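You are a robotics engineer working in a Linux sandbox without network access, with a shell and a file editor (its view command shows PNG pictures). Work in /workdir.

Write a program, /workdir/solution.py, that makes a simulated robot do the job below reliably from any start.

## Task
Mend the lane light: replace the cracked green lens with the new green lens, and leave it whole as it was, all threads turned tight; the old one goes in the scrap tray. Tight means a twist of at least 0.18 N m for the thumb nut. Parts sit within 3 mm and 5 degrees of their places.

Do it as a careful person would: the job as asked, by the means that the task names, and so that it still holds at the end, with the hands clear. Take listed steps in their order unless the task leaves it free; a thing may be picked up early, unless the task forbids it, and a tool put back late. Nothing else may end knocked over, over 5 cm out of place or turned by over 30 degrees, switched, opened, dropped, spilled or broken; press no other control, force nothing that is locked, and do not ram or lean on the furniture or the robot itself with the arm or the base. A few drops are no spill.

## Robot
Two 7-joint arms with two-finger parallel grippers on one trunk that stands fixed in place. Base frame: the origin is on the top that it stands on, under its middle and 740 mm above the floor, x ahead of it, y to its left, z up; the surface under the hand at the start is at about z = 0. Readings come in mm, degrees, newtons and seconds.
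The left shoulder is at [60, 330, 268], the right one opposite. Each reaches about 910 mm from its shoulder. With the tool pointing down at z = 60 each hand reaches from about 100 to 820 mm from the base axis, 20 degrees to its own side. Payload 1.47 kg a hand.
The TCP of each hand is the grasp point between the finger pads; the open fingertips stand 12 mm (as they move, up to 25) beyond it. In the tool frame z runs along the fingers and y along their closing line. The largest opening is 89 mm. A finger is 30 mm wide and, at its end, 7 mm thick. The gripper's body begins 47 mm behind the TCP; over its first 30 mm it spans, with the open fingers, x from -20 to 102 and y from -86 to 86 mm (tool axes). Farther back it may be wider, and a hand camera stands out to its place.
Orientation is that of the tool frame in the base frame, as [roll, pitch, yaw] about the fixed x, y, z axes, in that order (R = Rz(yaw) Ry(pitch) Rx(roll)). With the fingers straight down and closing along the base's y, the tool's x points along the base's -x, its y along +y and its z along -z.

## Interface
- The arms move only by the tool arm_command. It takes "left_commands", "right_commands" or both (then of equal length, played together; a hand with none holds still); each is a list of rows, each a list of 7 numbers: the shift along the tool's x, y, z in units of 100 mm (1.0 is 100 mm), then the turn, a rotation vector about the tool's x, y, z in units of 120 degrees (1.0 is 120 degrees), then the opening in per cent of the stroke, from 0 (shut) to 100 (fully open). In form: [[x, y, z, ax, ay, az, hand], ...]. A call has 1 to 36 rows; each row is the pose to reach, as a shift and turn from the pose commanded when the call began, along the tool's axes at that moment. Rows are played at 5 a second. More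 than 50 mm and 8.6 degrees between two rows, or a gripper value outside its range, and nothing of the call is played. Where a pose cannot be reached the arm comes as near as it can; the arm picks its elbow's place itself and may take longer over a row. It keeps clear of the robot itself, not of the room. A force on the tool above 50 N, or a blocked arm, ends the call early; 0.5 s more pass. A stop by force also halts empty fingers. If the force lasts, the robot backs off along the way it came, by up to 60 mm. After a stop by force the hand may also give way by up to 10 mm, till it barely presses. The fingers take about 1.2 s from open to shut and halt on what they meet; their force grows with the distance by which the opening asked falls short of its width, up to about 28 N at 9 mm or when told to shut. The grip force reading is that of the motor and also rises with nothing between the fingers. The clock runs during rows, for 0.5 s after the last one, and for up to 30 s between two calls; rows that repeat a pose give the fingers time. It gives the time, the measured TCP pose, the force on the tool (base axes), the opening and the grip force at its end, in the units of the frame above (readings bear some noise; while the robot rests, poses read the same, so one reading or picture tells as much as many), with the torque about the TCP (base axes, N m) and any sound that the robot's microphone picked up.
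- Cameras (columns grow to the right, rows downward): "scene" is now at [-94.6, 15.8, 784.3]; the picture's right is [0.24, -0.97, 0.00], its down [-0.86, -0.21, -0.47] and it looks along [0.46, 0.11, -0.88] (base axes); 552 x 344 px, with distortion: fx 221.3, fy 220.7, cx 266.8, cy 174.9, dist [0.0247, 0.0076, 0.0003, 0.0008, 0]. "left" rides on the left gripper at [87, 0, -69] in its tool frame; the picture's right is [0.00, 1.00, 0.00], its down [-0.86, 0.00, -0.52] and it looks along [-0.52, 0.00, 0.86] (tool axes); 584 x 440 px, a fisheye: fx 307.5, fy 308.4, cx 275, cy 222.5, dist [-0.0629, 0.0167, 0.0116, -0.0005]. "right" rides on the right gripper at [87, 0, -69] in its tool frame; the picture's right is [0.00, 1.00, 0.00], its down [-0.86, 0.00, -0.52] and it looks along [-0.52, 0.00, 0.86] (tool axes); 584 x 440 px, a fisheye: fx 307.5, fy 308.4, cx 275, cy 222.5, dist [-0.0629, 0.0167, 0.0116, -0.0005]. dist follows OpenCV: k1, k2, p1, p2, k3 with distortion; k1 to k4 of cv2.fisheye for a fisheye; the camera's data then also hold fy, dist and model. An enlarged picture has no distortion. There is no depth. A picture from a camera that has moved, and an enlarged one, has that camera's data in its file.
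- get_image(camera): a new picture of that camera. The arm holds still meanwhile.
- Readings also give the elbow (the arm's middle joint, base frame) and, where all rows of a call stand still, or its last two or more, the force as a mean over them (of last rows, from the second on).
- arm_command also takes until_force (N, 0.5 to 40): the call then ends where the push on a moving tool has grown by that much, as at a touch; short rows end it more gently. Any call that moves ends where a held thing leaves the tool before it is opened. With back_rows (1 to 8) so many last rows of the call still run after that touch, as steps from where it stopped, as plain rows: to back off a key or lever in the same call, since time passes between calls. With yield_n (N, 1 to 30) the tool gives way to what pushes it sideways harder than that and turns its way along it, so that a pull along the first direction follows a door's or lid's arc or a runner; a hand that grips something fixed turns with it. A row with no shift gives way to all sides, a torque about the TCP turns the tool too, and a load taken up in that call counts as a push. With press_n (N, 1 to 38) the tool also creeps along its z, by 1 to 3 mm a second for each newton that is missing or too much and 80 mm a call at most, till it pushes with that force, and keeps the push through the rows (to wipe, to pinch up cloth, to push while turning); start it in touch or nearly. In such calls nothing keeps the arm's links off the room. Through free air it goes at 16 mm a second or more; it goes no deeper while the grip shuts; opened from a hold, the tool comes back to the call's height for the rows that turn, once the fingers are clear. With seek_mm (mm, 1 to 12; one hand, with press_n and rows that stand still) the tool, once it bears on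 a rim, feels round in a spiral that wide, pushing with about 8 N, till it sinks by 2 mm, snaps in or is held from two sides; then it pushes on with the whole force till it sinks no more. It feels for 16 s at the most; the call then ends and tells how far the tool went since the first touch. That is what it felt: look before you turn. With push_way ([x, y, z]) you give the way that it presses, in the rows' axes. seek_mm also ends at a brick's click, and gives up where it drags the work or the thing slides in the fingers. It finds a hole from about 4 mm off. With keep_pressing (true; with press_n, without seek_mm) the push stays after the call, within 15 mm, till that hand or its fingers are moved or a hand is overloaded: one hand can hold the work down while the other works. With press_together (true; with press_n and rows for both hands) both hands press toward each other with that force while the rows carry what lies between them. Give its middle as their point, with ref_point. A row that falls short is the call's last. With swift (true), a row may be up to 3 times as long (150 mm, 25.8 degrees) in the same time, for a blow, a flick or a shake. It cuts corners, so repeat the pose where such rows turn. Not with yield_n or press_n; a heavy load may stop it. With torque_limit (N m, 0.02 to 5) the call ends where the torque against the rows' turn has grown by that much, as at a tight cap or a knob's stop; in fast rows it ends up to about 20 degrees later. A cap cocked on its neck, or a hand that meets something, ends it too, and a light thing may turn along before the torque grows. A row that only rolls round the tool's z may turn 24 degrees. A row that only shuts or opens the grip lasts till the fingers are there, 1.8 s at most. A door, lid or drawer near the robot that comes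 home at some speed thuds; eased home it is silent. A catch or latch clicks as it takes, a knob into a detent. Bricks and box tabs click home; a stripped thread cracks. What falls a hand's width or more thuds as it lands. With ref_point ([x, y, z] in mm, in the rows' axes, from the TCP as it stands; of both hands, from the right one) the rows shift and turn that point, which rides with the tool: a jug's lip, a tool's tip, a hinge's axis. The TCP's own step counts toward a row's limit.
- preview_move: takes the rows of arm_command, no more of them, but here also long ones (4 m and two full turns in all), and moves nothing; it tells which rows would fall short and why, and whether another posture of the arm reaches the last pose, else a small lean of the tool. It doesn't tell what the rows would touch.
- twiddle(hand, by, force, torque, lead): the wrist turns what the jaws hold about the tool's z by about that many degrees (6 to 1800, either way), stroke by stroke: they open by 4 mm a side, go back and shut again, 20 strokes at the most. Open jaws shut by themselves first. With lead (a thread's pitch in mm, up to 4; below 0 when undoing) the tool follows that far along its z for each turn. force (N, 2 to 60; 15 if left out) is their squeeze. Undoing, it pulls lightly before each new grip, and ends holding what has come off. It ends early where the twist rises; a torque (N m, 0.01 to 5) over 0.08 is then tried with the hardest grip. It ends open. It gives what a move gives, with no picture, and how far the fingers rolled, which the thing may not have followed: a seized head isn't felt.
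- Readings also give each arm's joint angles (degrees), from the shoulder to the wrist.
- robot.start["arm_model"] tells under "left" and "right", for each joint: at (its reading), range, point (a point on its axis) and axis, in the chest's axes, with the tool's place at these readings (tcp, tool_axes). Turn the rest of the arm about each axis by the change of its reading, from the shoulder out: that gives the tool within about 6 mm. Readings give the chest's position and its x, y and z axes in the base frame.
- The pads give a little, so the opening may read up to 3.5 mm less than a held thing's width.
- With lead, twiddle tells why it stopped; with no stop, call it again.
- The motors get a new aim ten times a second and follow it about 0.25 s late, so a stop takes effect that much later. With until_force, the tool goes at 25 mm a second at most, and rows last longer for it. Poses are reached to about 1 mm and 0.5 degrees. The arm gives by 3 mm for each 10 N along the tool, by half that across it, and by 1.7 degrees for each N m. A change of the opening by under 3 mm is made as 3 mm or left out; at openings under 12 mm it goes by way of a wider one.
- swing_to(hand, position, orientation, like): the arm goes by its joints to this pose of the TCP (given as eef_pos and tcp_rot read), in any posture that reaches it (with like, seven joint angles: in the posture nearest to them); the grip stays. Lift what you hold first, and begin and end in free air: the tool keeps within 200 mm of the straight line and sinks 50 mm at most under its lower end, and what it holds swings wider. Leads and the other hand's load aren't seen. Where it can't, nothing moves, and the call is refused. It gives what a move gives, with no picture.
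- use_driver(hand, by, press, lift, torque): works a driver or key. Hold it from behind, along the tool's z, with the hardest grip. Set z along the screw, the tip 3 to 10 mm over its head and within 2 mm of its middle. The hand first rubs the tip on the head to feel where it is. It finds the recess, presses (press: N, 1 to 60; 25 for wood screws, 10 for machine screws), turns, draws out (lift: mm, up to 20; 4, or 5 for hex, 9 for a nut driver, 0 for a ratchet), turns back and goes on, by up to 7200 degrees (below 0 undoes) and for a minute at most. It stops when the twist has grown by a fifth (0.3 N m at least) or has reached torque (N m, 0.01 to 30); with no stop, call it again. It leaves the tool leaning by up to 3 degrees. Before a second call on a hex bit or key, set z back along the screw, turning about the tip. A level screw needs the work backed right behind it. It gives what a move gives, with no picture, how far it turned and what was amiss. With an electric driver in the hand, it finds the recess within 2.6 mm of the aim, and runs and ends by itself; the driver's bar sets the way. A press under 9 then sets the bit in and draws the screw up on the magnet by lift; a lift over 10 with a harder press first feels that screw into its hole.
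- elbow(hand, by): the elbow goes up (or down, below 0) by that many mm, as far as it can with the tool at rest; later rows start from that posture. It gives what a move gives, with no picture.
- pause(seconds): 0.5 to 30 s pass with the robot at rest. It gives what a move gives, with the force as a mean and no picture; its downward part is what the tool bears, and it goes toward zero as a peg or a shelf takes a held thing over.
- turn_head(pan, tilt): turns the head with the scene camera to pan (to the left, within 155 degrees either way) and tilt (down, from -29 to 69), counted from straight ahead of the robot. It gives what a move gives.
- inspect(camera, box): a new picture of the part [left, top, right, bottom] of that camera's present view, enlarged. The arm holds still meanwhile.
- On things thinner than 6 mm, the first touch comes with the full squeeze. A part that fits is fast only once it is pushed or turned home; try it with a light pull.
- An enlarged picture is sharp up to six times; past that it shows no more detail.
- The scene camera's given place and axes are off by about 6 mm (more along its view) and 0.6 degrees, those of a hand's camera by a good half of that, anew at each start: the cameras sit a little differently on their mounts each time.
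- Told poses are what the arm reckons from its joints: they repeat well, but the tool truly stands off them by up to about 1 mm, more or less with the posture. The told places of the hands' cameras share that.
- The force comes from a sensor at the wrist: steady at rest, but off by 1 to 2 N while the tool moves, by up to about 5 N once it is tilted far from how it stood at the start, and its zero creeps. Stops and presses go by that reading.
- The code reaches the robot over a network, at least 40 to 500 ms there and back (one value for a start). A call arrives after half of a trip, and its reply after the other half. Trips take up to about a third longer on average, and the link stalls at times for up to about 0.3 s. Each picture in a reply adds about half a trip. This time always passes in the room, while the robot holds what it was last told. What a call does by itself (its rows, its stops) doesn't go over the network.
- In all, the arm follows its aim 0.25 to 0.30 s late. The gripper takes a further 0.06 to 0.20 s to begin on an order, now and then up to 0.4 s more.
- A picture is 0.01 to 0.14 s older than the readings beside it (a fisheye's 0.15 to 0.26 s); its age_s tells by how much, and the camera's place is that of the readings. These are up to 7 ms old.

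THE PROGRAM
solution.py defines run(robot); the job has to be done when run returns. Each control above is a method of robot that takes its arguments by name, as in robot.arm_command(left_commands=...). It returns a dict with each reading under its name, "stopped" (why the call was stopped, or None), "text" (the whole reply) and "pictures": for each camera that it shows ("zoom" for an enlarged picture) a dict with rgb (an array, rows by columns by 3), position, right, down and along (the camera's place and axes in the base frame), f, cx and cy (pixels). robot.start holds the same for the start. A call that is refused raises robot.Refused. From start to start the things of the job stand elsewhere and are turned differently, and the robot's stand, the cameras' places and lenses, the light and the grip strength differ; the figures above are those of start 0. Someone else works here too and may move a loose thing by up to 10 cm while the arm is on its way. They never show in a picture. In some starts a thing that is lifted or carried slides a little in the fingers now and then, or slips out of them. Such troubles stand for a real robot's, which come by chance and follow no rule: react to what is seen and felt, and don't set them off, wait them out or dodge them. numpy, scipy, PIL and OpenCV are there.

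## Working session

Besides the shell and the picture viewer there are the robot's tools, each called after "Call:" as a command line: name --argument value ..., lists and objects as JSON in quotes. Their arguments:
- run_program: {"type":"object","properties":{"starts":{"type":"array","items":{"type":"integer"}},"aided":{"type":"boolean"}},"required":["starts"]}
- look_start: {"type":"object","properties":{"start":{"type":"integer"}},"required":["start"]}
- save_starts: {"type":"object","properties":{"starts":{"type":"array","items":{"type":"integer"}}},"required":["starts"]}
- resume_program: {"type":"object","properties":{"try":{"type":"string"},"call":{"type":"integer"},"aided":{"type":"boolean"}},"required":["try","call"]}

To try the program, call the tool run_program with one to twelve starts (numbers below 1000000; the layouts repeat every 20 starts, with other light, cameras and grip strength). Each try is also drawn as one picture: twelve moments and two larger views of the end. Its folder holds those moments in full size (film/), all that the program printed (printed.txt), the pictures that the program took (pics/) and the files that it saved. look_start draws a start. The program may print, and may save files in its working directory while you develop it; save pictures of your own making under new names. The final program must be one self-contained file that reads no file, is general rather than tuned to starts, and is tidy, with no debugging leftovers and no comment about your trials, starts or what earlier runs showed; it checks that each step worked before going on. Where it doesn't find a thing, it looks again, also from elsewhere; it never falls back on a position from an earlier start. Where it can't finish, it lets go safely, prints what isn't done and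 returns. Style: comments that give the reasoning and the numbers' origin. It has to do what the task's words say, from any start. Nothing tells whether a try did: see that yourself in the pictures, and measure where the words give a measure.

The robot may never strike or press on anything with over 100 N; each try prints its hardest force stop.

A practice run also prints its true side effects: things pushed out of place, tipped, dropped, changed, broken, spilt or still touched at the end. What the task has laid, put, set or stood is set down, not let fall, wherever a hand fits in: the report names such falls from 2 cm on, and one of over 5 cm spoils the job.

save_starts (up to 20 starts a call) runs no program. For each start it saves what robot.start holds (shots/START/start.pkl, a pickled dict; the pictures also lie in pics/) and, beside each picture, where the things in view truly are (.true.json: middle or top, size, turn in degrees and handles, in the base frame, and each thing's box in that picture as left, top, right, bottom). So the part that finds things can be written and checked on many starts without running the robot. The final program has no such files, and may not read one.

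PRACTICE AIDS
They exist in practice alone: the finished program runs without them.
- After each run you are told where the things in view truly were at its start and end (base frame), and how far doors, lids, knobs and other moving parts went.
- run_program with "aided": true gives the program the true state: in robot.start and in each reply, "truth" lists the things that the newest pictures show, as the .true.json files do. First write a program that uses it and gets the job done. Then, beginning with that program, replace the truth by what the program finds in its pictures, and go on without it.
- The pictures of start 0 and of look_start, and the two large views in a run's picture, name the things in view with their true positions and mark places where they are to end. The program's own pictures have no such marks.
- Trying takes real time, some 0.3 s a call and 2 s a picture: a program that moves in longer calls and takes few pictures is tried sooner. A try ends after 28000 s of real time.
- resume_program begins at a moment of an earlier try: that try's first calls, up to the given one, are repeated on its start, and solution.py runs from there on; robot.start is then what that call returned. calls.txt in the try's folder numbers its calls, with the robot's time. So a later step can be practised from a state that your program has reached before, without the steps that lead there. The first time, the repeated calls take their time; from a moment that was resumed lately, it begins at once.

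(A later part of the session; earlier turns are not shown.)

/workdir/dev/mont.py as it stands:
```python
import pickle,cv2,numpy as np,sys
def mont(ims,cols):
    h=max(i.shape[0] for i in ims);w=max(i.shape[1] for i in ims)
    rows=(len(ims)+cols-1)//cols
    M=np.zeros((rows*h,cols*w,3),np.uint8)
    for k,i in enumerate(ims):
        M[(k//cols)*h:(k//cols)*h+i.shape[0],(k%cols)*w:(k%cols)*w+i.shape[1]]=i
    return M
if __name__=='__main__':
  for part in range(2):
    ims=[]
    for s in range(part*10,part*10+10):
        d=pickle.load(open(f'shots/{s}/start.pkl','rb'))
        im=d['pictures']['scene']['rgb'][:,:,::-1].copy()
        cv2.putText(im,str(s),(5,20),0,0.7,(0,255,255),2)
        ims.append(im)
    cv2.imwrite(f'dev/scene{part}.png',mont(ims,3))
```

View /workdir/dev/scene0.png

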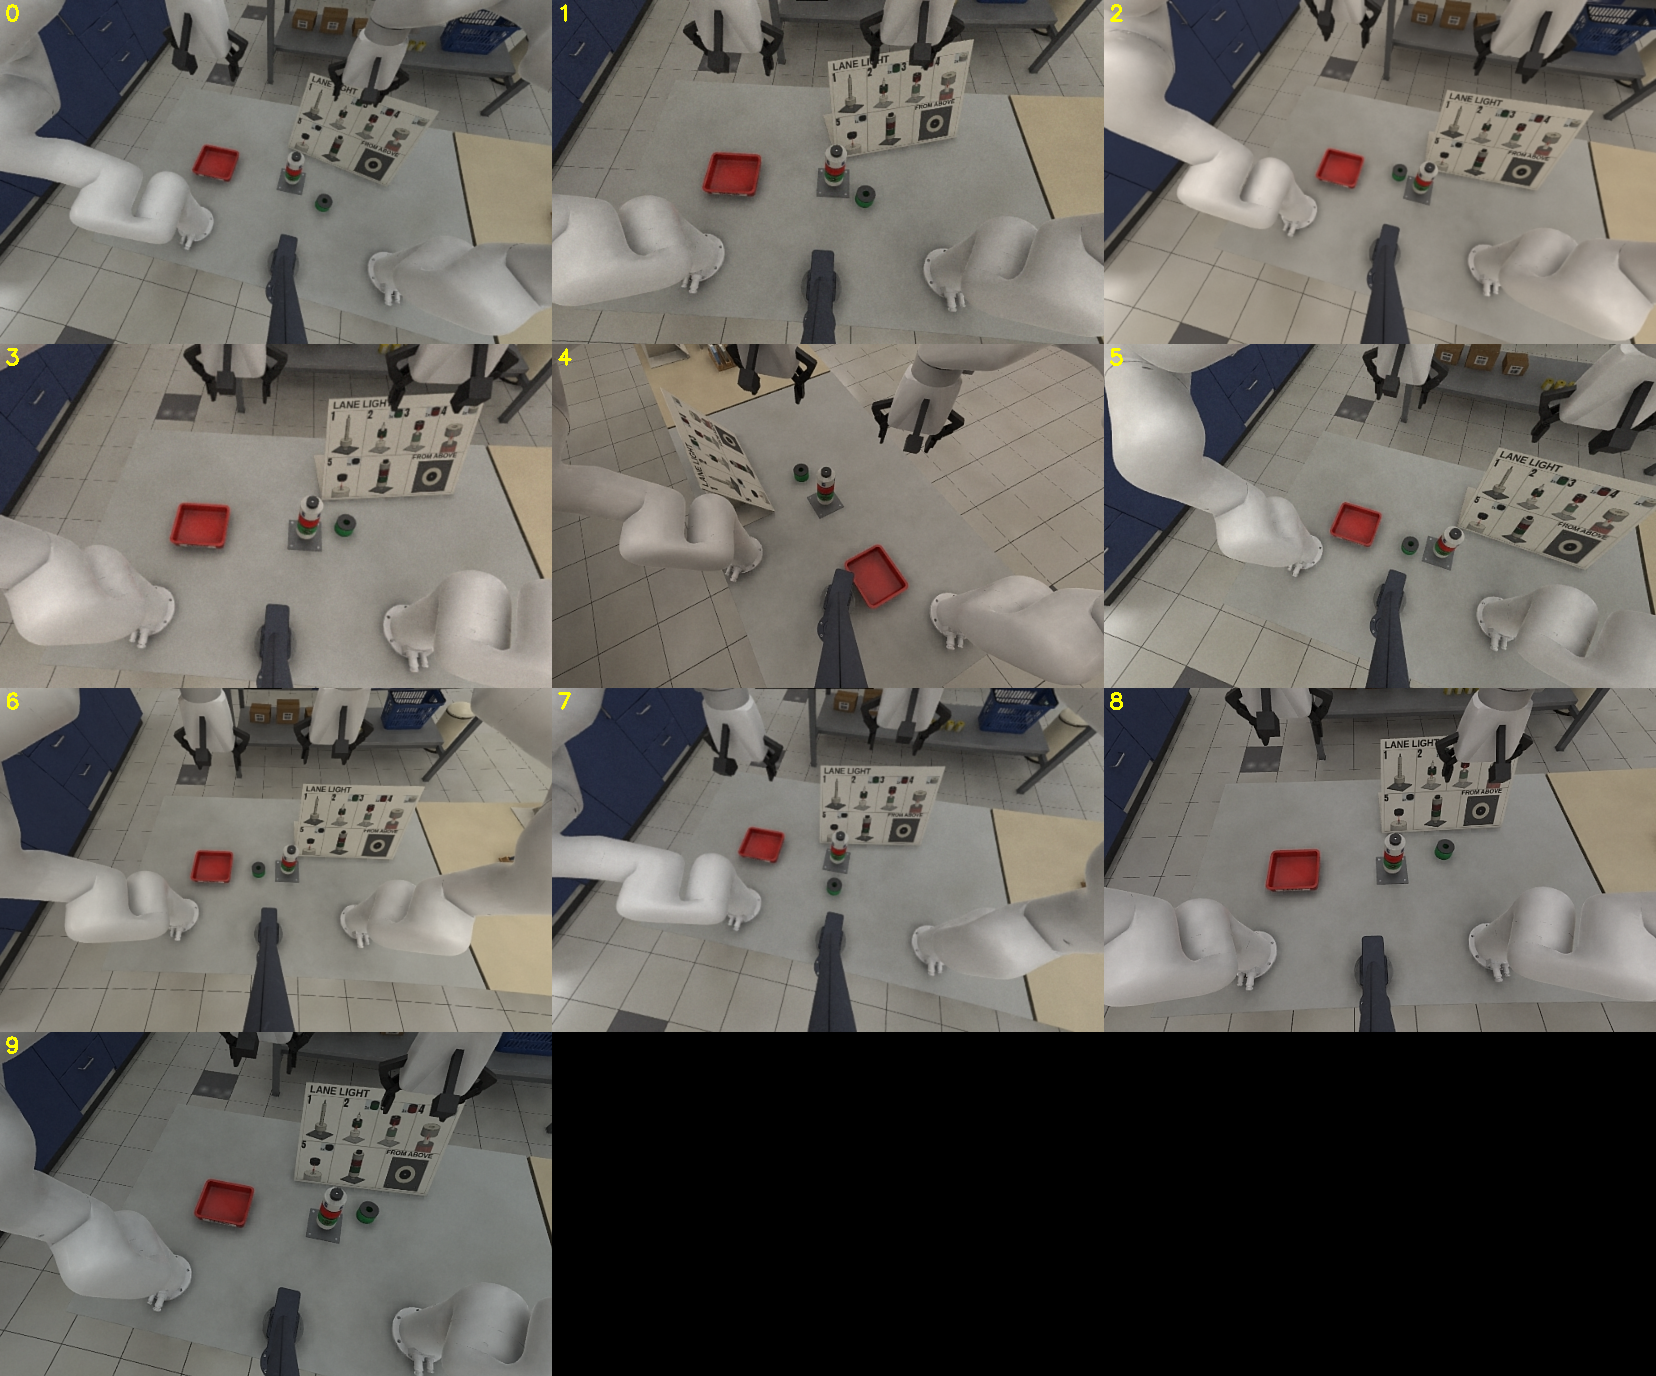

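View /workdir/dev/scene1.png

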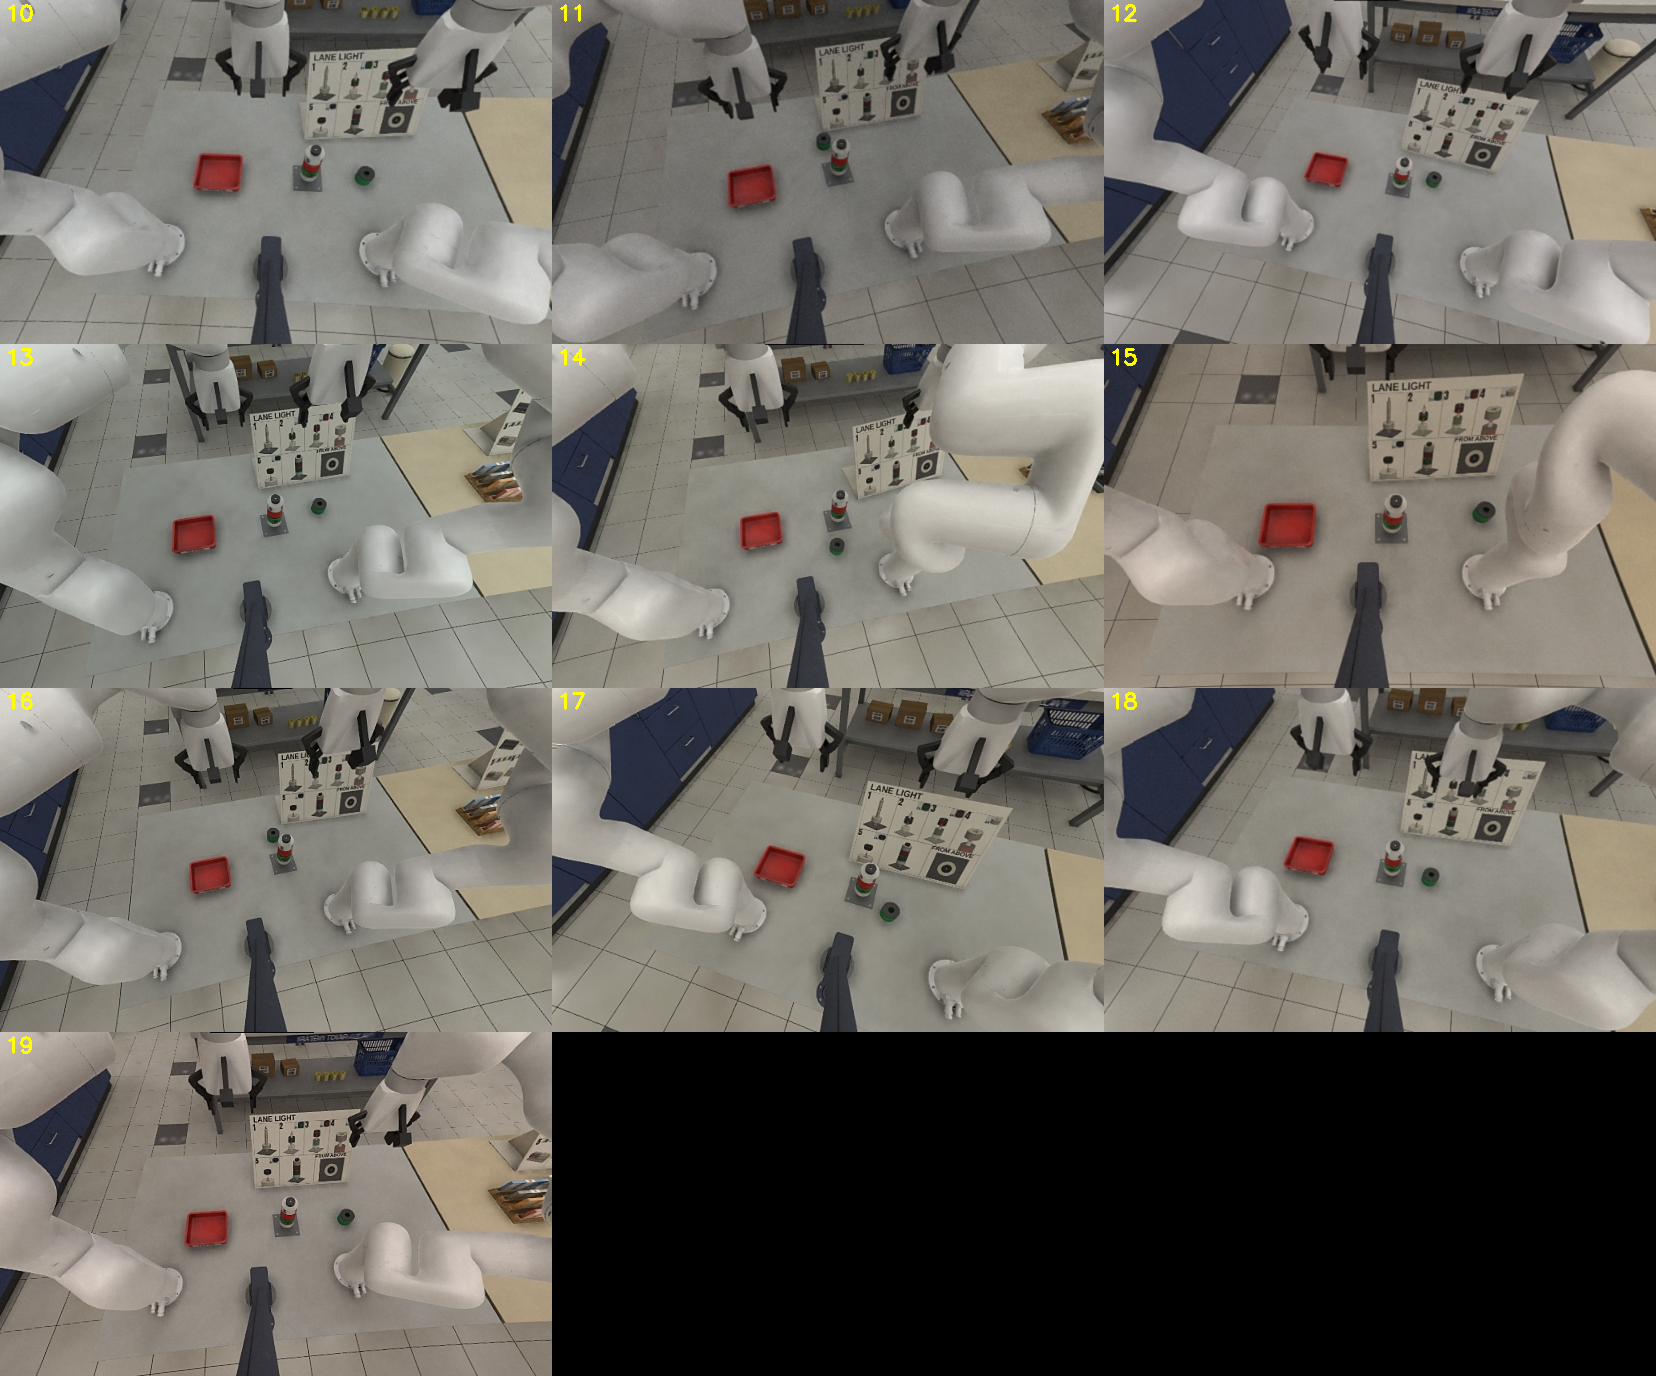

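```bash
cd /workdir; cat > dev/lib0.py <<'E'
import numpy as np, cv2, pickle, time
from scipy.spatial.transform import Rotation as Rot

def Rdown(yaw):
    # yaw = direction of tool x (camera side) in base frame, degrees
    a=np.radians(yaw)
    x=np.array([np.cos(a),np.sin(a),0.]); z=np.array([0,0,-1.])
    return np.column_stack([x,np.cross(z,x),z])

class Arm:
    def __init__(s,robot,side):
        s.r=robot; s.side=side; s.take(robot.start); s.sync(); s.grip=100*min(1,s.gap/88.8)
    def take(s,r):
        s.last=r
        s.p=np.array(r[s.side+'_eef_pos'],float)
        s.R=Rot.from_euler('xyz',r[s.side+'_tcp_rot'],degrees=True).as_matrix()
        s.gap=r[s.side+'_finger_gap']; s.F=np.array(r[s.side+'_contact_force']); s.M=np.array(r[s.side+'_moment'])
        s.q=r.get(s.side+'_joint angles')
        return r
    def sync(s):
        s.cp=s.p.copy(); s.cR=s.R.copy()
    def rows(s,p,R,grip,step=40,astep=8,hold=0):
        d=s.cR.T@(p-s.cp); rv=Rot.from_matrix(s.cR.T@R).as_rotvec(degrees=True)
        n=max(1,int(np.ceil(np.linalg.norm(d)/step)),int(np.ceil(np.linalg.norm(rv)/astep)))
        rows=[[*(d*k/n/100),*(rv*k/n/120),grip] for k in range(1,n+1)]
        return [[float(v) for v in r] for r in rows+[rows[-1]]*hold]
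    def move(s,p=None,R=None,grip=None,step=40,astep=8,hold=1,show=False,**kw):
        p=s.cp.copy() if p is None else np.array(p,float); R=s.cR.copy() if R is None else R
        if grip is not None: s.grip=grip
        while True:
            rows=s.rows(p,R,s.grip,step,astep,hold)
            part=rows[:36]
            r=s.take(s.r.arm_command(**{s.side+'_commands':part},**kw))
            s.cp=s.cp+s.cR@np.array(part[-1][:3])*100; s.cR=s.cR@Rot.from_rotvec(np.array(part[-1][3:6])*120,degrees=True).as_matrix()
            print(s.side,'t',r['t'],'p',s.p,'err',np.round(s.p-s.cp,1),'rot',r[s.side+'_tcp_rot'],'F',s.F,'M',s.M,'gap',s.gap,r[s.side+'_grip_force'],'q',s.q,'STOP' if r['stopped'] else '',r['stopped'] or '')
            if show: print(r['text'])
            if r['stopped'] or 'press_n' in kw or 'yield_n' in kw:
                s.sync(); return r
            if len(rows)<=36: return r
def save(name,pic):
    pickle.dump(pic,open(name+'.pkl','wb'))
    cv2.imwrite(name+'.png',pic['rgb'][:,:,::-1])
def project(c,P):
    P=np.atleast_2d(np.asarray(P,float))-c['position']
    x,y,z=P@c['right'],P@c['down'],P@c['along']
    m=c.get('model')
    if m=='fisheye':
        r=np.hypot(x,y)+1e-9; t=np.arctan2(r,z); k=c['dist']
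        td=t*(1+k[0]*t**2+k[1]*t**4+k[2]*t**6+k[3]*t**8); u,v=x/r*td,y/r*td
    else:
        u,v=x/z,y/z
        if m=='radial':
            k1,k2,p1,p2,k3=c['dist']; r2=u*u+v*v; g=1+k1*r2+k2*r2**2+k3*r2**3
            u,v=u*g+2*p1*u*v+p2*(r2+2*u*u), v*g+p1*(r2+2*v*v)+2*p2*u*v
    return np.stack([c['cx']+c['f']*u,c['cy']+c.get('fy',c['f'])*v],-1)
def truth(r,name):
    t=r['truth']
    if isinstance(t,dict): t=t['things']
    for x in t:
        if x['name']==name: return x
def zoom(robot,cam,pic,P,rad,name):
    P=np.array(P,float)
    pts=np.array([P+rad*np.array(d) for d in [pic['right'],-pic['right'],pic['down'],-pic['down']]])
    uv=project(pic,pts); h,w=pic['rgb'].shape[:2]
    box=[int(max(0,uv[:,0].min())),int(max(0,uv[:,1].min())),int(min(w,uv[:,0].max())),int(min(h,uv[:,1].max()))]
    r=robot.inspect(camera=cam,box=box)
    z=r['pictures']['zoom']; save(name,z)
    print(name,box,{k:(v if k!='rgb' else v.shape) for k,v in z.items()})
    return z
E
cat > dev/e1.py <<'E'
def run(robot):
    st=robot.start
    print(st['truth'])
    a=Arm(robot,'right'); l=Arm(robot,'left')
    nut=np.array(truth(st,'thumb nut')['centre']); g=np.array(truth(st,'green lens')['centre'])
    r=robot.inspect(camera='right',box=[49,100,400,370]); print(r['text']); print(r.keys(), r['pictures'].keys()); save('leaf',r['pictures']['zoom'])
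    r=robot.inspect(camera='right',box=[200,130,400,280]); save('leaf2',r['pictures']['zoom'])
    r=robot.inspect(camera='right',box=[50,110,250,290]); save('leaf3',r['pictures']['zoom'])
    zoom(robot,'scene',st['pictures']['scene'],[nut[0],nut[1],90],130,'sc_light')
    zoom(robot,'left',st['pictures']['left'],[nut[0],nut[1],90],130,'l_light')
    r=a.move([nut[0],nut[1],290],Rdown(180),show=True); print(r.keys(), r['pictures'].keys())
    p=robot.get_image(camera='right')['pictures']['right']; save('above',p)
    zoom(robot,'right',p,nut,45,'above_z')
    r=a.move([nut[0],nut[1],215],Rdown(180))
    p=robot.get_image(camera='right')['pictures']['right']; save('above2',p)
    zoom(robot,'right',p,nut,45,'above2_z')
    a.move([nut[0],nut[1],290])
    a.move([g[0],g[1]-30,290])
    a.move([g[0],g[1],140])
    p=robot.get_image(camera='right')['pictures']['right']; save('g',p)
    zoom(robot,'right',p,g,45,'g_z')
    zoom(robot,'right',p,[nut[0],nut[1],110],90,'side_z')
    a.move([g[0],g[1],290])
E
cat dev/lib0.py dev/e1.py > solution.py
```

```text
(no output)
```

Call:
run_program --starts '[0]' --aided true

```text
start 0: the program ran to its end; ended at 11 s after 18 calls; force stops 0; side effects: none; picture: runs/002_start0/film.png
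truly, at the start (base frame, mm): green lens middle [241.0, -101.0, 21.0], turned -176.0 degrees; red lens middle [310.0, 30.0, 119.0], turned -90.0 degrees; number drum middle [310.0, 30.0, 155.0], turned -90.0 degrees; thumb nut middle [310.0, 30.0, 178.0], turned -90.0 degrees; cracked green lens middle [310.0, 30.0, 77.0], turned -90.0 degrees; scrap tray top [310.0, 340.0, 4.0], turned -90.0 degrees; leaflet middle [513.0, -147.0, 133.0], turned -103.0 degrees
truly, at the end (base frame, mm): green lens middle [241.0, -101.0, 21.0], turned -176.0 degrees; red lens middle [310.0, 30.0, 119.0], turned -90.0 degrees; number drum middle [310.0, 30.0, 155.0], turned -90.0 degrees; thumb nut middle [310.0, 30.0, 178.0], turned -90.0 degrees; cracked green lens middle [310.0, 30.0, 77.0], turned -90.0 degrees; scrap tray top [310.0, 340.0, 4.0], turned -90.0 degrees; leaflet middle [513.0, -147.0, 133.0], turned -103.0 degrees
, 'text', 't', 'left_eef_pos', 'left_tcp_rot', 'left_contact_force', 'left_moment', 'left_finger_gap', 'left_grip_force', 'left_joint angles', 'left_elbow', 'right_eef_pos', 'right_tcp_rot', 'right_contact_force', 'right_moment', 'right_finger_gap', 'right_grip_force', 'right_joint angles', 'right_elbow', "right joints allow a turn about the tool's z of", 'chest position', 'chest axes', 'head pan, tilt', 'truth', 'pictures']) dict_keys([])
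above_z [208, 126, 343, 262] {'position': array([223.9,  29.4, 358.8]), 'right': array([2.1e-03, 1.0e+00, 4.0e-04]), 'down': array([ 0.857 , -0.002 ,  0.5152]), 'along': array([ 5.152e-01, -7.000e-04, -8.570e-01]), 'f': 1252.1, 'cx': 289.6, 'cy': 417.7, 'age_s': 0.22, 'rgb': (584, 584, 3)}
right t 3.8 p [309.9  29.5 214.3] err [-0.1 -0.5 -0.7] rot [-179.9, 0.0, -180.0] F [0.1 0.4 0. ] M [-0.05  0.01  0.  ] gap 88.8 0.0 q [49.9, -5.1, 5.1, 124.9, 0.5, 60.2, -125.2]  
above2_z [178, 164, 374, 358] {'position': array([224. ,  29.4, 283.5]), 'right': array([0.0021, 1.    , 0.    ]), 'down': array([ 0.8571, -0.0018,  0.5151]), 'along': array([ 0.5151, -0.0011, -0.8571]), 'f': 806.9, 'cx': 288.6, 'cy': 171.4, 'age_s': 0.232, 'rgb': (584, 584, 3)}
right t 5.3 p [309.8  29.9 290.6] err [-0.2 -0.1  0.6] rot [-180.0, 0.0, -180.0] F [-0.3  0.3 -0.1] M [-0.05 -0.04  0.  ] gap 88.8 0.1 q [49.5, -7.9, 5.4, 115.2, 0.8, 72.6, -125.4]  
right t 7.1 p [ 240.6 -130.9  289.9] err [-0.4  0.1 -0.1] rot [-180.0, 0.0, -180.0] F [0.3 0.5 0.5] M [-0.07  0.04  0.  ] gap 88.8 0.0 q [48.8, -42.3, -0.7, 142.3, -0.5, 79.9, -131.6]  
right t 8.7 p [ 240.9 -101.2  139.9] err [-0.1 -0.2 -0.1] rot [-179.9, 0.0, -180.0] F [0.6 0.2 0.1] M [-0.03  0.08  0.  ] gap 88.8 0.0 q [50.5, -28.7, 1.2, 159.2, 0.7, 49.6, -128.9]  
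g_z [209, 124, 341, 255] {'position': array([ 155.1, -101.2,  208.6]), 'right': array([ 2.3e-03,  1.0e+00, -1.0e-04]), 'down': array([ 0.8569, -0.0019,  0.5155]), 'along': array([ 0.5155, -0.0013, -0.8569]), 'f': 1279.0, 'cx': 291.8, 'cy': 440.1, 'age_s': 0.233, 'rgb': (584, 584, 3)}
side_z [345, 209, 543, 440] {'position': array([ 155.1, -101.3,  208.6]), 'right': array([2.4e-03, 1.0e+00, 1.0e-04]), 'down': array([ 0.8568, -0.002 ,  0.5155]), 'along': array([ 0.5156, -0.0012, -0.8568]), 'f': 264.5, 'cx': 16.6, 'cy': 16.6, 'age_s': 0.243, 'rgb': (584, 584, 3)}
right t 10.6 p [ 240.9 -101.6  290.4] err [-0.1 -0.6  0.4] rot [-180.0, 0.0, -180.0] F [0.3 0.1 0. ] M [-0.02  0.05  0.  ] gap 88.8 0.0 q [50.8, -37.4, 0.6, 139.4, 0.4, 77.9, -128.8]
```

```bash
cd /workdir; ls -R runs | head -80; cat runs/002_start0/printed.txt | cut -c1-600 | head -80; cat runs/002_start0/calls.txt | cut -c1-200
```

```text
runs:
002_start0

runs/002_start0:
above.pkl
above.png
above2.pkl
above2.png
above2_z.pkl
above2_z.png
above_z.pkl
above_z.png
calls.txt
film
film.png
g.pkl
g.png
g_z.pkl
g_z.png
l_light.pkl
l_light.png
leaf.pkl
leaf.png
leaf2.pkl
leaf2.png
leaf3.pkl
leaf3.png
pics
printed.txt
sc_light.pkl
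sc_light.png
side_z.pkl
side_z.png
solution.py

runs/002_start0/film:
00_0s.png
01_0s.png
02_5s.png
03_5s.png
04_5s.png
05_5s.png
06_11s.png
07_11s.png
08_11s.png
09_11s.png
10_11s.png
11_11s.png

runs/002_start0/pics:
000_left.json
000_left.png
000_right.json
000_right.png
000_scene.json
000_scene.png
001_zoom.json
001_zoom.png
002_zoom.json
002_zoom.png
003_zoom.json
003_zoom.png
004_zoom.json
004_zoom.png
005_zoom.json
005_zoom.png
007_right.json
007_right.png
008_zoom.json
008_zoom.png
010_right.json
010_right.png
011_zoom.json
011_zoom.png
016_right.json
016_right.png
017_zoom.json
017_zoom.png
018_zoom.json
018_zoom.png
[{'name': 'green lens', 'centre': [241.0, -101.0, 21.0], 'size': [56.0, 56.0, 42.0], 'yaw': -176.0, 'tilt': 0, 'foot_top_z': [0.0, 42.0]}, {'name': 'red lens', 'centre': [310.0, 30.0, 119.0], 'size': [56.0, 56.0, 42.0], 'yaw': -90.0, 'tilt': 0, 'foot_top_z': [98.0, 140.0]}, {'name': 'number drum', 'centre': [310.0, 30.0, 155.0], 'size': [56.0, 56.0, 30.0], 'yaw': -90.0, 'tilt': 0, 'foot_top_z': [140.0, 170.0]}, {'name': 'thumb nut', 'centre': [310.0, 30.0, 178.0], 'size': [32.0, 32.0, 17.0], 'yaw': -90.0, 'tilt': 0, 'foot_top_z': [170.0, 187.0]}, {'name': 'cracked green lens', 'centre': [310.0
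1.22 times; it has an f, cx and cy of its own
dict_keys(['stopped', 'text', '1.22 times; it has an f, cx and cy of its own', 'truth', 'pictures']) dict_keys(['zoom'])
sc_light [253, 132, 325, 204] {'position': array([-94.6,  15.8, 784.3]), 'right': array([ 0.2352, -0.972 ,  0.    ]), 'down': array([-0.8571, -0.2074, -0.4715]), 'along': array([ 0.4583,  0.1109, -0.8819]), 'f': 1063.1, 'cx': 169.6, 'cy': 206.4, 'age_s': 0.048, 'rgb': (347, 552, 3)}
l_light [76, 59, 216, 210] {'position': array([215.9, 247.4, 533.9]), 'right': array([ 0.0017,  1.    , -0.001 ]), 'down': array([ 0.8568, -0.001 ,  0.5157]), 'along': array([ 0.5157, -0.0017, -0.8568]), 'f': 819.0, 'cx': 743.4, 'cy': 613.2, 'age_s': 0.185, 'rgb': (584, 584, 3)}
right t 2.4 p [309.3  29.9 290.1] err [-0.7 -0.1  0.1] rot [-180.0, 0.0, -180.0] F [ 0.1  0.6 -0.2] M [-0.08  0.01  0.  ] gap 88.8 0.1 q [50.3, -7.9, 4.7, 115.2, 0.6, 72.6, -125.3]  
t: 2.4
left_eef_pos: [303.8, 247.1, 463.7]
left_tcp_rot: [-179.9, 0.0, 180.0]
left_contact_force: [0.0, -0.1, -0.1]
left_moment: [0.01, 0.0, 0.0]
left_finger_gap: 88.8
left_grip_force: 0.1
left_joint angles: [81.5, -46.1, -28.3, 106.6, -22.0, 114.1, -128.4]
left_elbow: [58.0, 511.0, 503.9]
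right_eef_pos: [309.3, 29.9, 290.1]
right_tcp_rot: [-180.0, 0.0, -180.0]
right_contact_force: [0.1, 0.6, -0.2]
right_moment: [-0.08, 0.01, 0.0]
right_finger_gap: 88.8
right_grip_force: 0.1
right_joint angles: [50.3, -7.9, 4.7, 115.2, 0.6, 72.6, -125.3]
right_elbow: [63.8, -318.3, 565.1]
right joints allow a turn about the tool's z of: [300.0, -50.0]
chest position: [0.0, 0.0, 268.0]
chest axes: [[1.0, 0.0, 0.0], [0.0, 1.0, 0.0], [0.0, 0.0, 1.0]]
head pan, tilt: [13.6, 61.9]
dict_keys(['stopped', 'text', 't', 'left_eef_pos', 'left_tcp_rot', 'left_contact_force', 'left_moment', 'left_finger_gap', 'left_grip_force', 'left_joint angles', 'left_elbow', 'right_eef_pos', 'right_tcp_rot', 'right_contact_force', 'right_moment', 'right_finger_gap', 'right_grip_force', 'right_joint angles', 'right_elbow', "right joints allow a turn about the tool's z of", 'chest position', 'chest axes', 'head pan, tilt', 'truth', 'pictures']) dict_keys([])
above_z [208, 126, 343, 262] {'position': array([223.9,  29.4, 358.8]), 'right': array([2.1e-03, 1.0e+00, 4.0e-04]), 'down': array([ 0.857 , -0.002 ,  0.5152]), 'along': array([ 5.152e-01, -7.000e-04, -8.570e-01]), 'f': 1252.1, 'cx': 289.6, 'cy': 417.7, 'age_s': 0.22, 'rgb': (584, 584, 3)}
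right t 3.8 p [309.9  29.5 214.3] err [-0.1 -0.5 -0.7] rot [-179.9, 0.0, -180.0] F [0.1 0.4 0. ] M [-0.05  0.01  0.  ] gap 88.8 0.0 q [49.9, -5.1, 5.1, 124.9, 0.5, 60.2, -125.2]  
above2_z [178, 164, 374, 358] {'position': array([224. ,  29.4, 283.5]), 'right': array([0.0021, 1.    , 0.    ]), 'down': array([ 0.8571, -0.0018,  0.5151]), 'along': array([ 0.5151, -0.0011, -0.8571]), 'f': 806.9, 'cx': 288.6, 'cy': 171.4, 'age_s': 0.232, 'rgb': (584, 584, 3)}
right t 5.3 p [309.8  29.9 290.6] err [-0.2 -0.1  0.6] rot [-180.0, 0.0, -180.0] F [-0.3  0.3 -0.1] M [-0.05 -0.04  0.  ] gap 88.8 0.1 q [49.5, -7.9, 5.4, 115.2, 0.8, 72.6, -125.4]  
right t 7.1 p [ 240.6 -130.9  289.9] err [-0.4  0.1 -0.1] rot [-180.0, 0.0, -180.0] F [0.3 0.5 0.5] M [-0.07  0.04  0.  ] gap 88.8 0.0 q [48.8, -42.3, -0.7, 142.3, -0.5, 79.9, -131.6]  
right t 8.7 p [ 240.9 -101.2  139.9] err [-0.1 -0.2 -0.1] rot [-179.9, 0.0, -180.0] F [0.6 0.2 0.1] M [-0.03  0.08  0.  ] gap 88.8 0.0 q [50.5, -28.7, 1.2, 159.2, 0.7, 49.6, -128.9]  
g_z [209, 124, 341, 255] {'position': array([ 155.1, -101.2,  208.6]), 'right': array([ 2.3e-03,  1.0e+00, -1.0e-04]), 'down': array([ 0.8569, -0.0019,  0.5155]), 'along': array([ 0.5155, -0.0013, -0.8569]), 'f': 1279.0, 'cx': 291.8, 'cy': 440.1, 'age_s': 0.233, 'rgb': (584, 584, 3)}
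side_z [345, 209, 543, 440] {'position': array([ 155.1, -101.3,  208.6]), 'right': array([2.4e-03, 1.0e+00, 1.0e-04]), 'down': array([ 0.8568, -0.002 ,  0.5155]), 'along': array([ 0.5156, -0.0012, -0.8568]), 'f': 264.5, 'cx': 16.6, 'cy': 16.6, 'age_s': 0.243, 'rgb': (584, 584, 3)}
right t 10.6 p [ 240.9 -101.6  290.4] err [-0.1 -0.6  0.4] rot [-180.0, 0.0, -180.0] F [0.3 0.1 0. ] M [-0.02  0.05  0.  ] gap 88.8 0.0 q [50.8, -37.4, 0.6, 139.4, 0.4, 77.9, -128.8]  
1 0.1 s inspect
2 0.2 s inspect
3 0.3 s inspect
4 0.4 s inspect
5 0.5 s inspect
6 2.4 s arm_command
7 2.5 s get_image
8 2.5 s inspect
9 3.8 s arm_command
10 3.9 s get_image
11 4.0 s inspect
12 5.3 s arm_command
13 7.1 s arm_command
14 8.7 s arm_command
15 8.7 s get_image
16 8.8 s inspect
17 9.0 s inspect
18 10.6 s arm_command
```

```bash
cd /workdir; cat > dev/m.py <<'E'
import sys,cv2
sys.path.insert(0,'/workdir/dev')
from mont import mont
cols=int(sys.argv[1]); sc=float(sys.argv[2]); ims=[]
for f in sys.argv[3:]:
    rot=f.startswith('@'); f=f.lstrip('@')
    im=cv2.imread(f)
    if rot: im=im[::-1,::-1].copy()
    if sc!=1: im=cv2.resize(im,None,fx=sc,fy=sc,interpolation=cv2.INTER_AREA if sc<1 else cv2.INTER_CUBIC)
    p=f.split('/')
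    cv2.putText(im,(p[1][-10:]+' ' if p[0]=='runs' else '')+p[-1][:-4],(3,14),0,0.45,(0,255,255),1)
    ims.append(im)
cv2.imwrite('/workdir/dev/v.png',mont(ims,cols))
E
R=runs/002_start0; python3 dev/m.py 3 1 @$R/leaf.png @$R/leaf2.png @$R/leaf3.png $R/sc_light.png @$R/l_light.png @$R/above_z.png @$R/above2_z.png @$R/g_z.png @$R/side_z.png
```

```text
(no output)
```

View /workdir/dev/v.png

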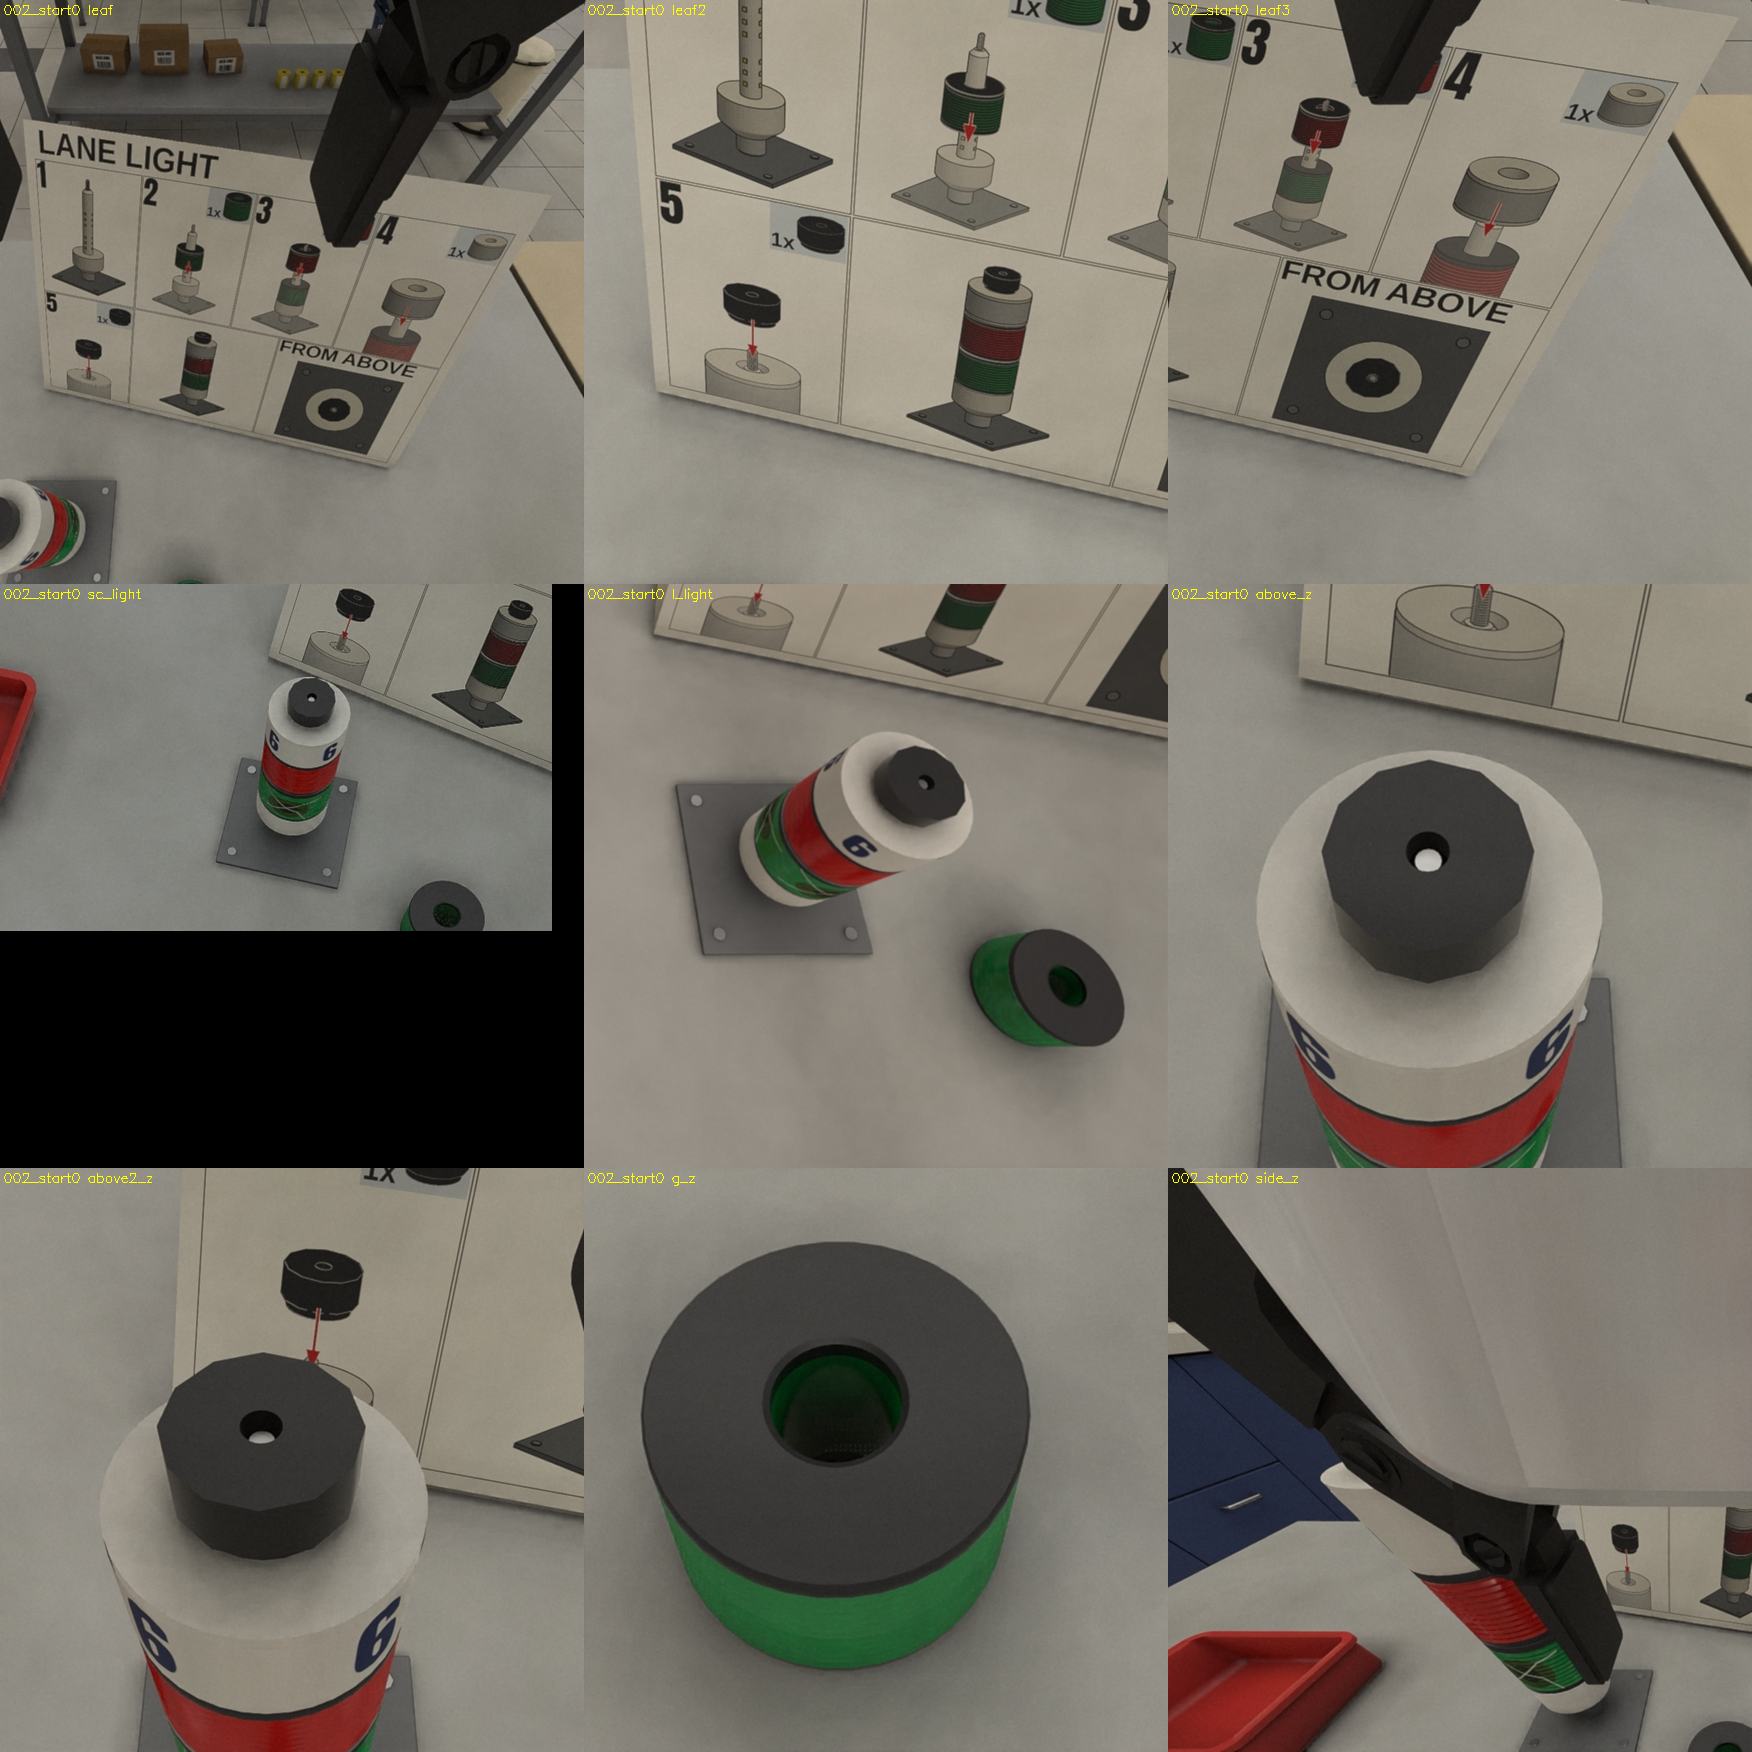

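```bash
cd /workdir; cat > dev/e2.py <<'E'
def short(r):
    return ' | '.join(l for l in r['text'].split('\n') if not l.startswith(('left_','chest','head')))
def pic(robot,cam,name,P=None,rad=45):
    p=robot.get_image(camera=cam); t=p.get('truth'); p=p['pictures'][cam]; save(name,p)
    if P is not None: zoom(robot,cam,p,P,rad,name+'_z')
    if t: print(name,[(x['name'],x.get('centre'),x['yaw'],x.get('tilt')) for x in t if x['name'] not in('leaflet','scrap tray')])
def run(robot):
    st=robot.start
    a=Arm(robot,'right'); l=Arm(robot,'left')
    x,y=310,30
    r=robot.preview_move(right_commands=[[0,1,1,0,0.3,0,100],[0,3,2,0,0.3,0.5,100],[0,8,2,0,0.3,0.5,100]]); print(r)
    r=robot.preview_move(right_commands=[[0,1,1,0,0.3,0,100]]); print(r)
    a.move([x,y,260],Rdown(180),grip=55)
    a.move([x,y,197],step=20)
    pic(robot,'right','a0',[x,y,180])
    r=a.take(robot.twiddle(hand='right',by=-1800,lead=-1.0,force=20,torque=0.6)); print(short(r))
    pic(robot,'right','a1',[x,y,180])
    for k in range(3):
        if r['right_grip_force']>5: break
        r=a.take(robot.twiddle(hand='right',by=-1800,lead=-1.0,force=20,torque=0.6)); print(short(r))
        pic(robot,'right','a%d'%(k+2),[x,y,180])
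E
cat dev/lib0.py dev/e2.py > solution.py
```

```text
(no output)
```

Call:
run_program --starts '[0]' --aided true

```text
start 0: the program ran to its end; ended at 190 s after 15 calls; force stops 0; side effects: signal nut is still touched; picture: runs/003_start0/film.png
truly, at the start (base frame, mm): green lens middle [241.0, -101.0, 21.0], turned -176.0 degrees; red lens middle [310.0, 30.0, 119.0], turned -90.0 degrees; number drum middle [310.0, 30.0, 155.0], turned -90.0 degrees; thumb nut middle [310.0, 30.0, 178.0], turned -90.0 degrees; cracked green lens middle [310.0, 30.0, 77.0], turned -90.0 degrees; scrap tray top [310.0, 340.0, 4.0], turned -90.0 degrees; leaflet middle [513.0, -147.0, 133.0], turned -103.0 degrees
truly, at the end (base frame, mm): green lens middle [241.0, -101.0, 21.0], turned -176.0 degrees; red lens middle [310.0, 30.0, 119.0], turned -90.0 degrees; number drum middle [310.0, 30.0, 155.0], turned -90.0 degrees; thumb nut middle [310.0, 30.0, 190.0], turned -62.0 degrees; cracked green lens middle [310.0, 30.0, 77.0], turned -90.0 degrees; scrap tray top [310.0, 340.0, 4.0], turned -90.0 degrees; leaflet middle [513.0, -147.0, 133.0], turned -103.0 degrees; scrap tray middle [310.0, 340.0, 18.0], turned -90.0 degrees
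37.3, -4.5, 17.9, 126.6, 0.9, 57.5, -155.5] | right_elbow: [70.9, -301.1, 564.1] | fingers rolled: -930.0 | strokes: 6
a1_z [167, 177, 382, 387] {'position': array([235. , -12.7, 268. ]), 'right': array([-0.4994,  0.8663, -0.0064]), 'down': array([0.7367, 0.4285, 0.5231]), 'along': array([ 0.4559,  0.2565, -0.8523]), 'f': 696.8, 'cx': 293.4, 'cy': 123.5, 'age_s': 0.224, 'rgb': (584, 584, 3)}
a1 [('green lens', [241.0, -101.0, 21.0], -176.0, 0), ('red lens', [310.0, 30.0, 119.0], -90.0, 0), ('number drum', [310.0, 30.0, 155.0], -90.0, 0), ('thumb nut', [310.0, 30.0, 181.0], 120.0, 0), ('cracked green lens', [310.0, 30.0, 77.0], -90.0, 0)]
t: 143.0 | right_eef_pos: [309.7, 29.4, 201.9] | right_tcp_rot: [179.2, 0.8, -150.1] | right_contact_force: [-0.5, 0.3, 0.1] | right_mean force: [-0.26, 0.28, 0.18] | right_moment: [-0.04, -0.07, 0.0] | right_finger_gap: 48.0 | right_grip_force: 0.0 | right_joint angles: [35.6, -5.5, 19.1, 127.4, 2.6, 56.7, -156.7] | right_elbow: [67.0, -304.1, 564.0] | fingers rolled: -720.0 | strokes: 5
a2_z [169, 176, 381, 383] {'position': array([235. , -14.7, 269.4]), 'right': array([-0.4963,  0.8681,  0.0149]), 'down': array([0.7407, 0.4145, 0.5287]), 'along': array([ 0.4527,  0.2734, -0.8487]), 'f': 712.7, 'cx': 291.8, 'cy': 128.5, 'age_s': 0.223, 'rgb': (584, 584, 3)}
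a2 [('green lens', [241.0, -101.0, 21.0], -176.0, 0), ('red lens', [310.0, 30.0, 119.0], -90.0, 0), ('number drum', [310.0, 30.0, 155.0], -90.0, 0), ('thumb nut', [310.0, 30.0, 183.0], 119.0, 0), ('cracked green lens', [310.0, 30.0, 77.0], -90.0, 0)]
t: 189.3 | right_eef_pos: [309.0, 29.5, 208.3] | right_tcp_rot: [179.3, 0.7, -150.2] | right_contact_force: [-0.3, 0.7, 0.0] | right_moment: [-0.1, -0.05, 0.0] | right_finger_gap: 32.0 | right_grip_force: 27.9 | right_joint angles: [35.5, -5.8, 19.2, 126.6, 2.7, 58.0, -156.6] | right_elbow: [65.9, -305.0, 565.1] | fingers rolled: -540.0 | strokes: 4 | stopped: it has come off its thread and is still held
a3_z [172, 172, 376, 373] {'position': array([234.2, -14.4, 275.9]), 'right': array([-0.4951,  0.8687,  0.0135]), 'down': array([0.7425, 0.415 , 0.5259]), 'along': array([ 0.4513,  0.2704, -0.8504]), 'f': 756.0, 'cx': 295.0, 'cy': 142.3, 'age_s': 0.236, 'rgb': (584, 584, 3)}
a3 [('green lens', [241.0, -101.0, 21.0], -176.0, 0), ('red lens', [310.0, 30.0, 119.0], -90.0, 0), ('number drum', [310.0, 30.0, 155.0], -90.0, 0), ('thumb nut', [310.0, 30.0, 190.0], -62.0, 1), ('cracked green lens', [310.0, 30.0, 77.0], -90.0, 0)]
```

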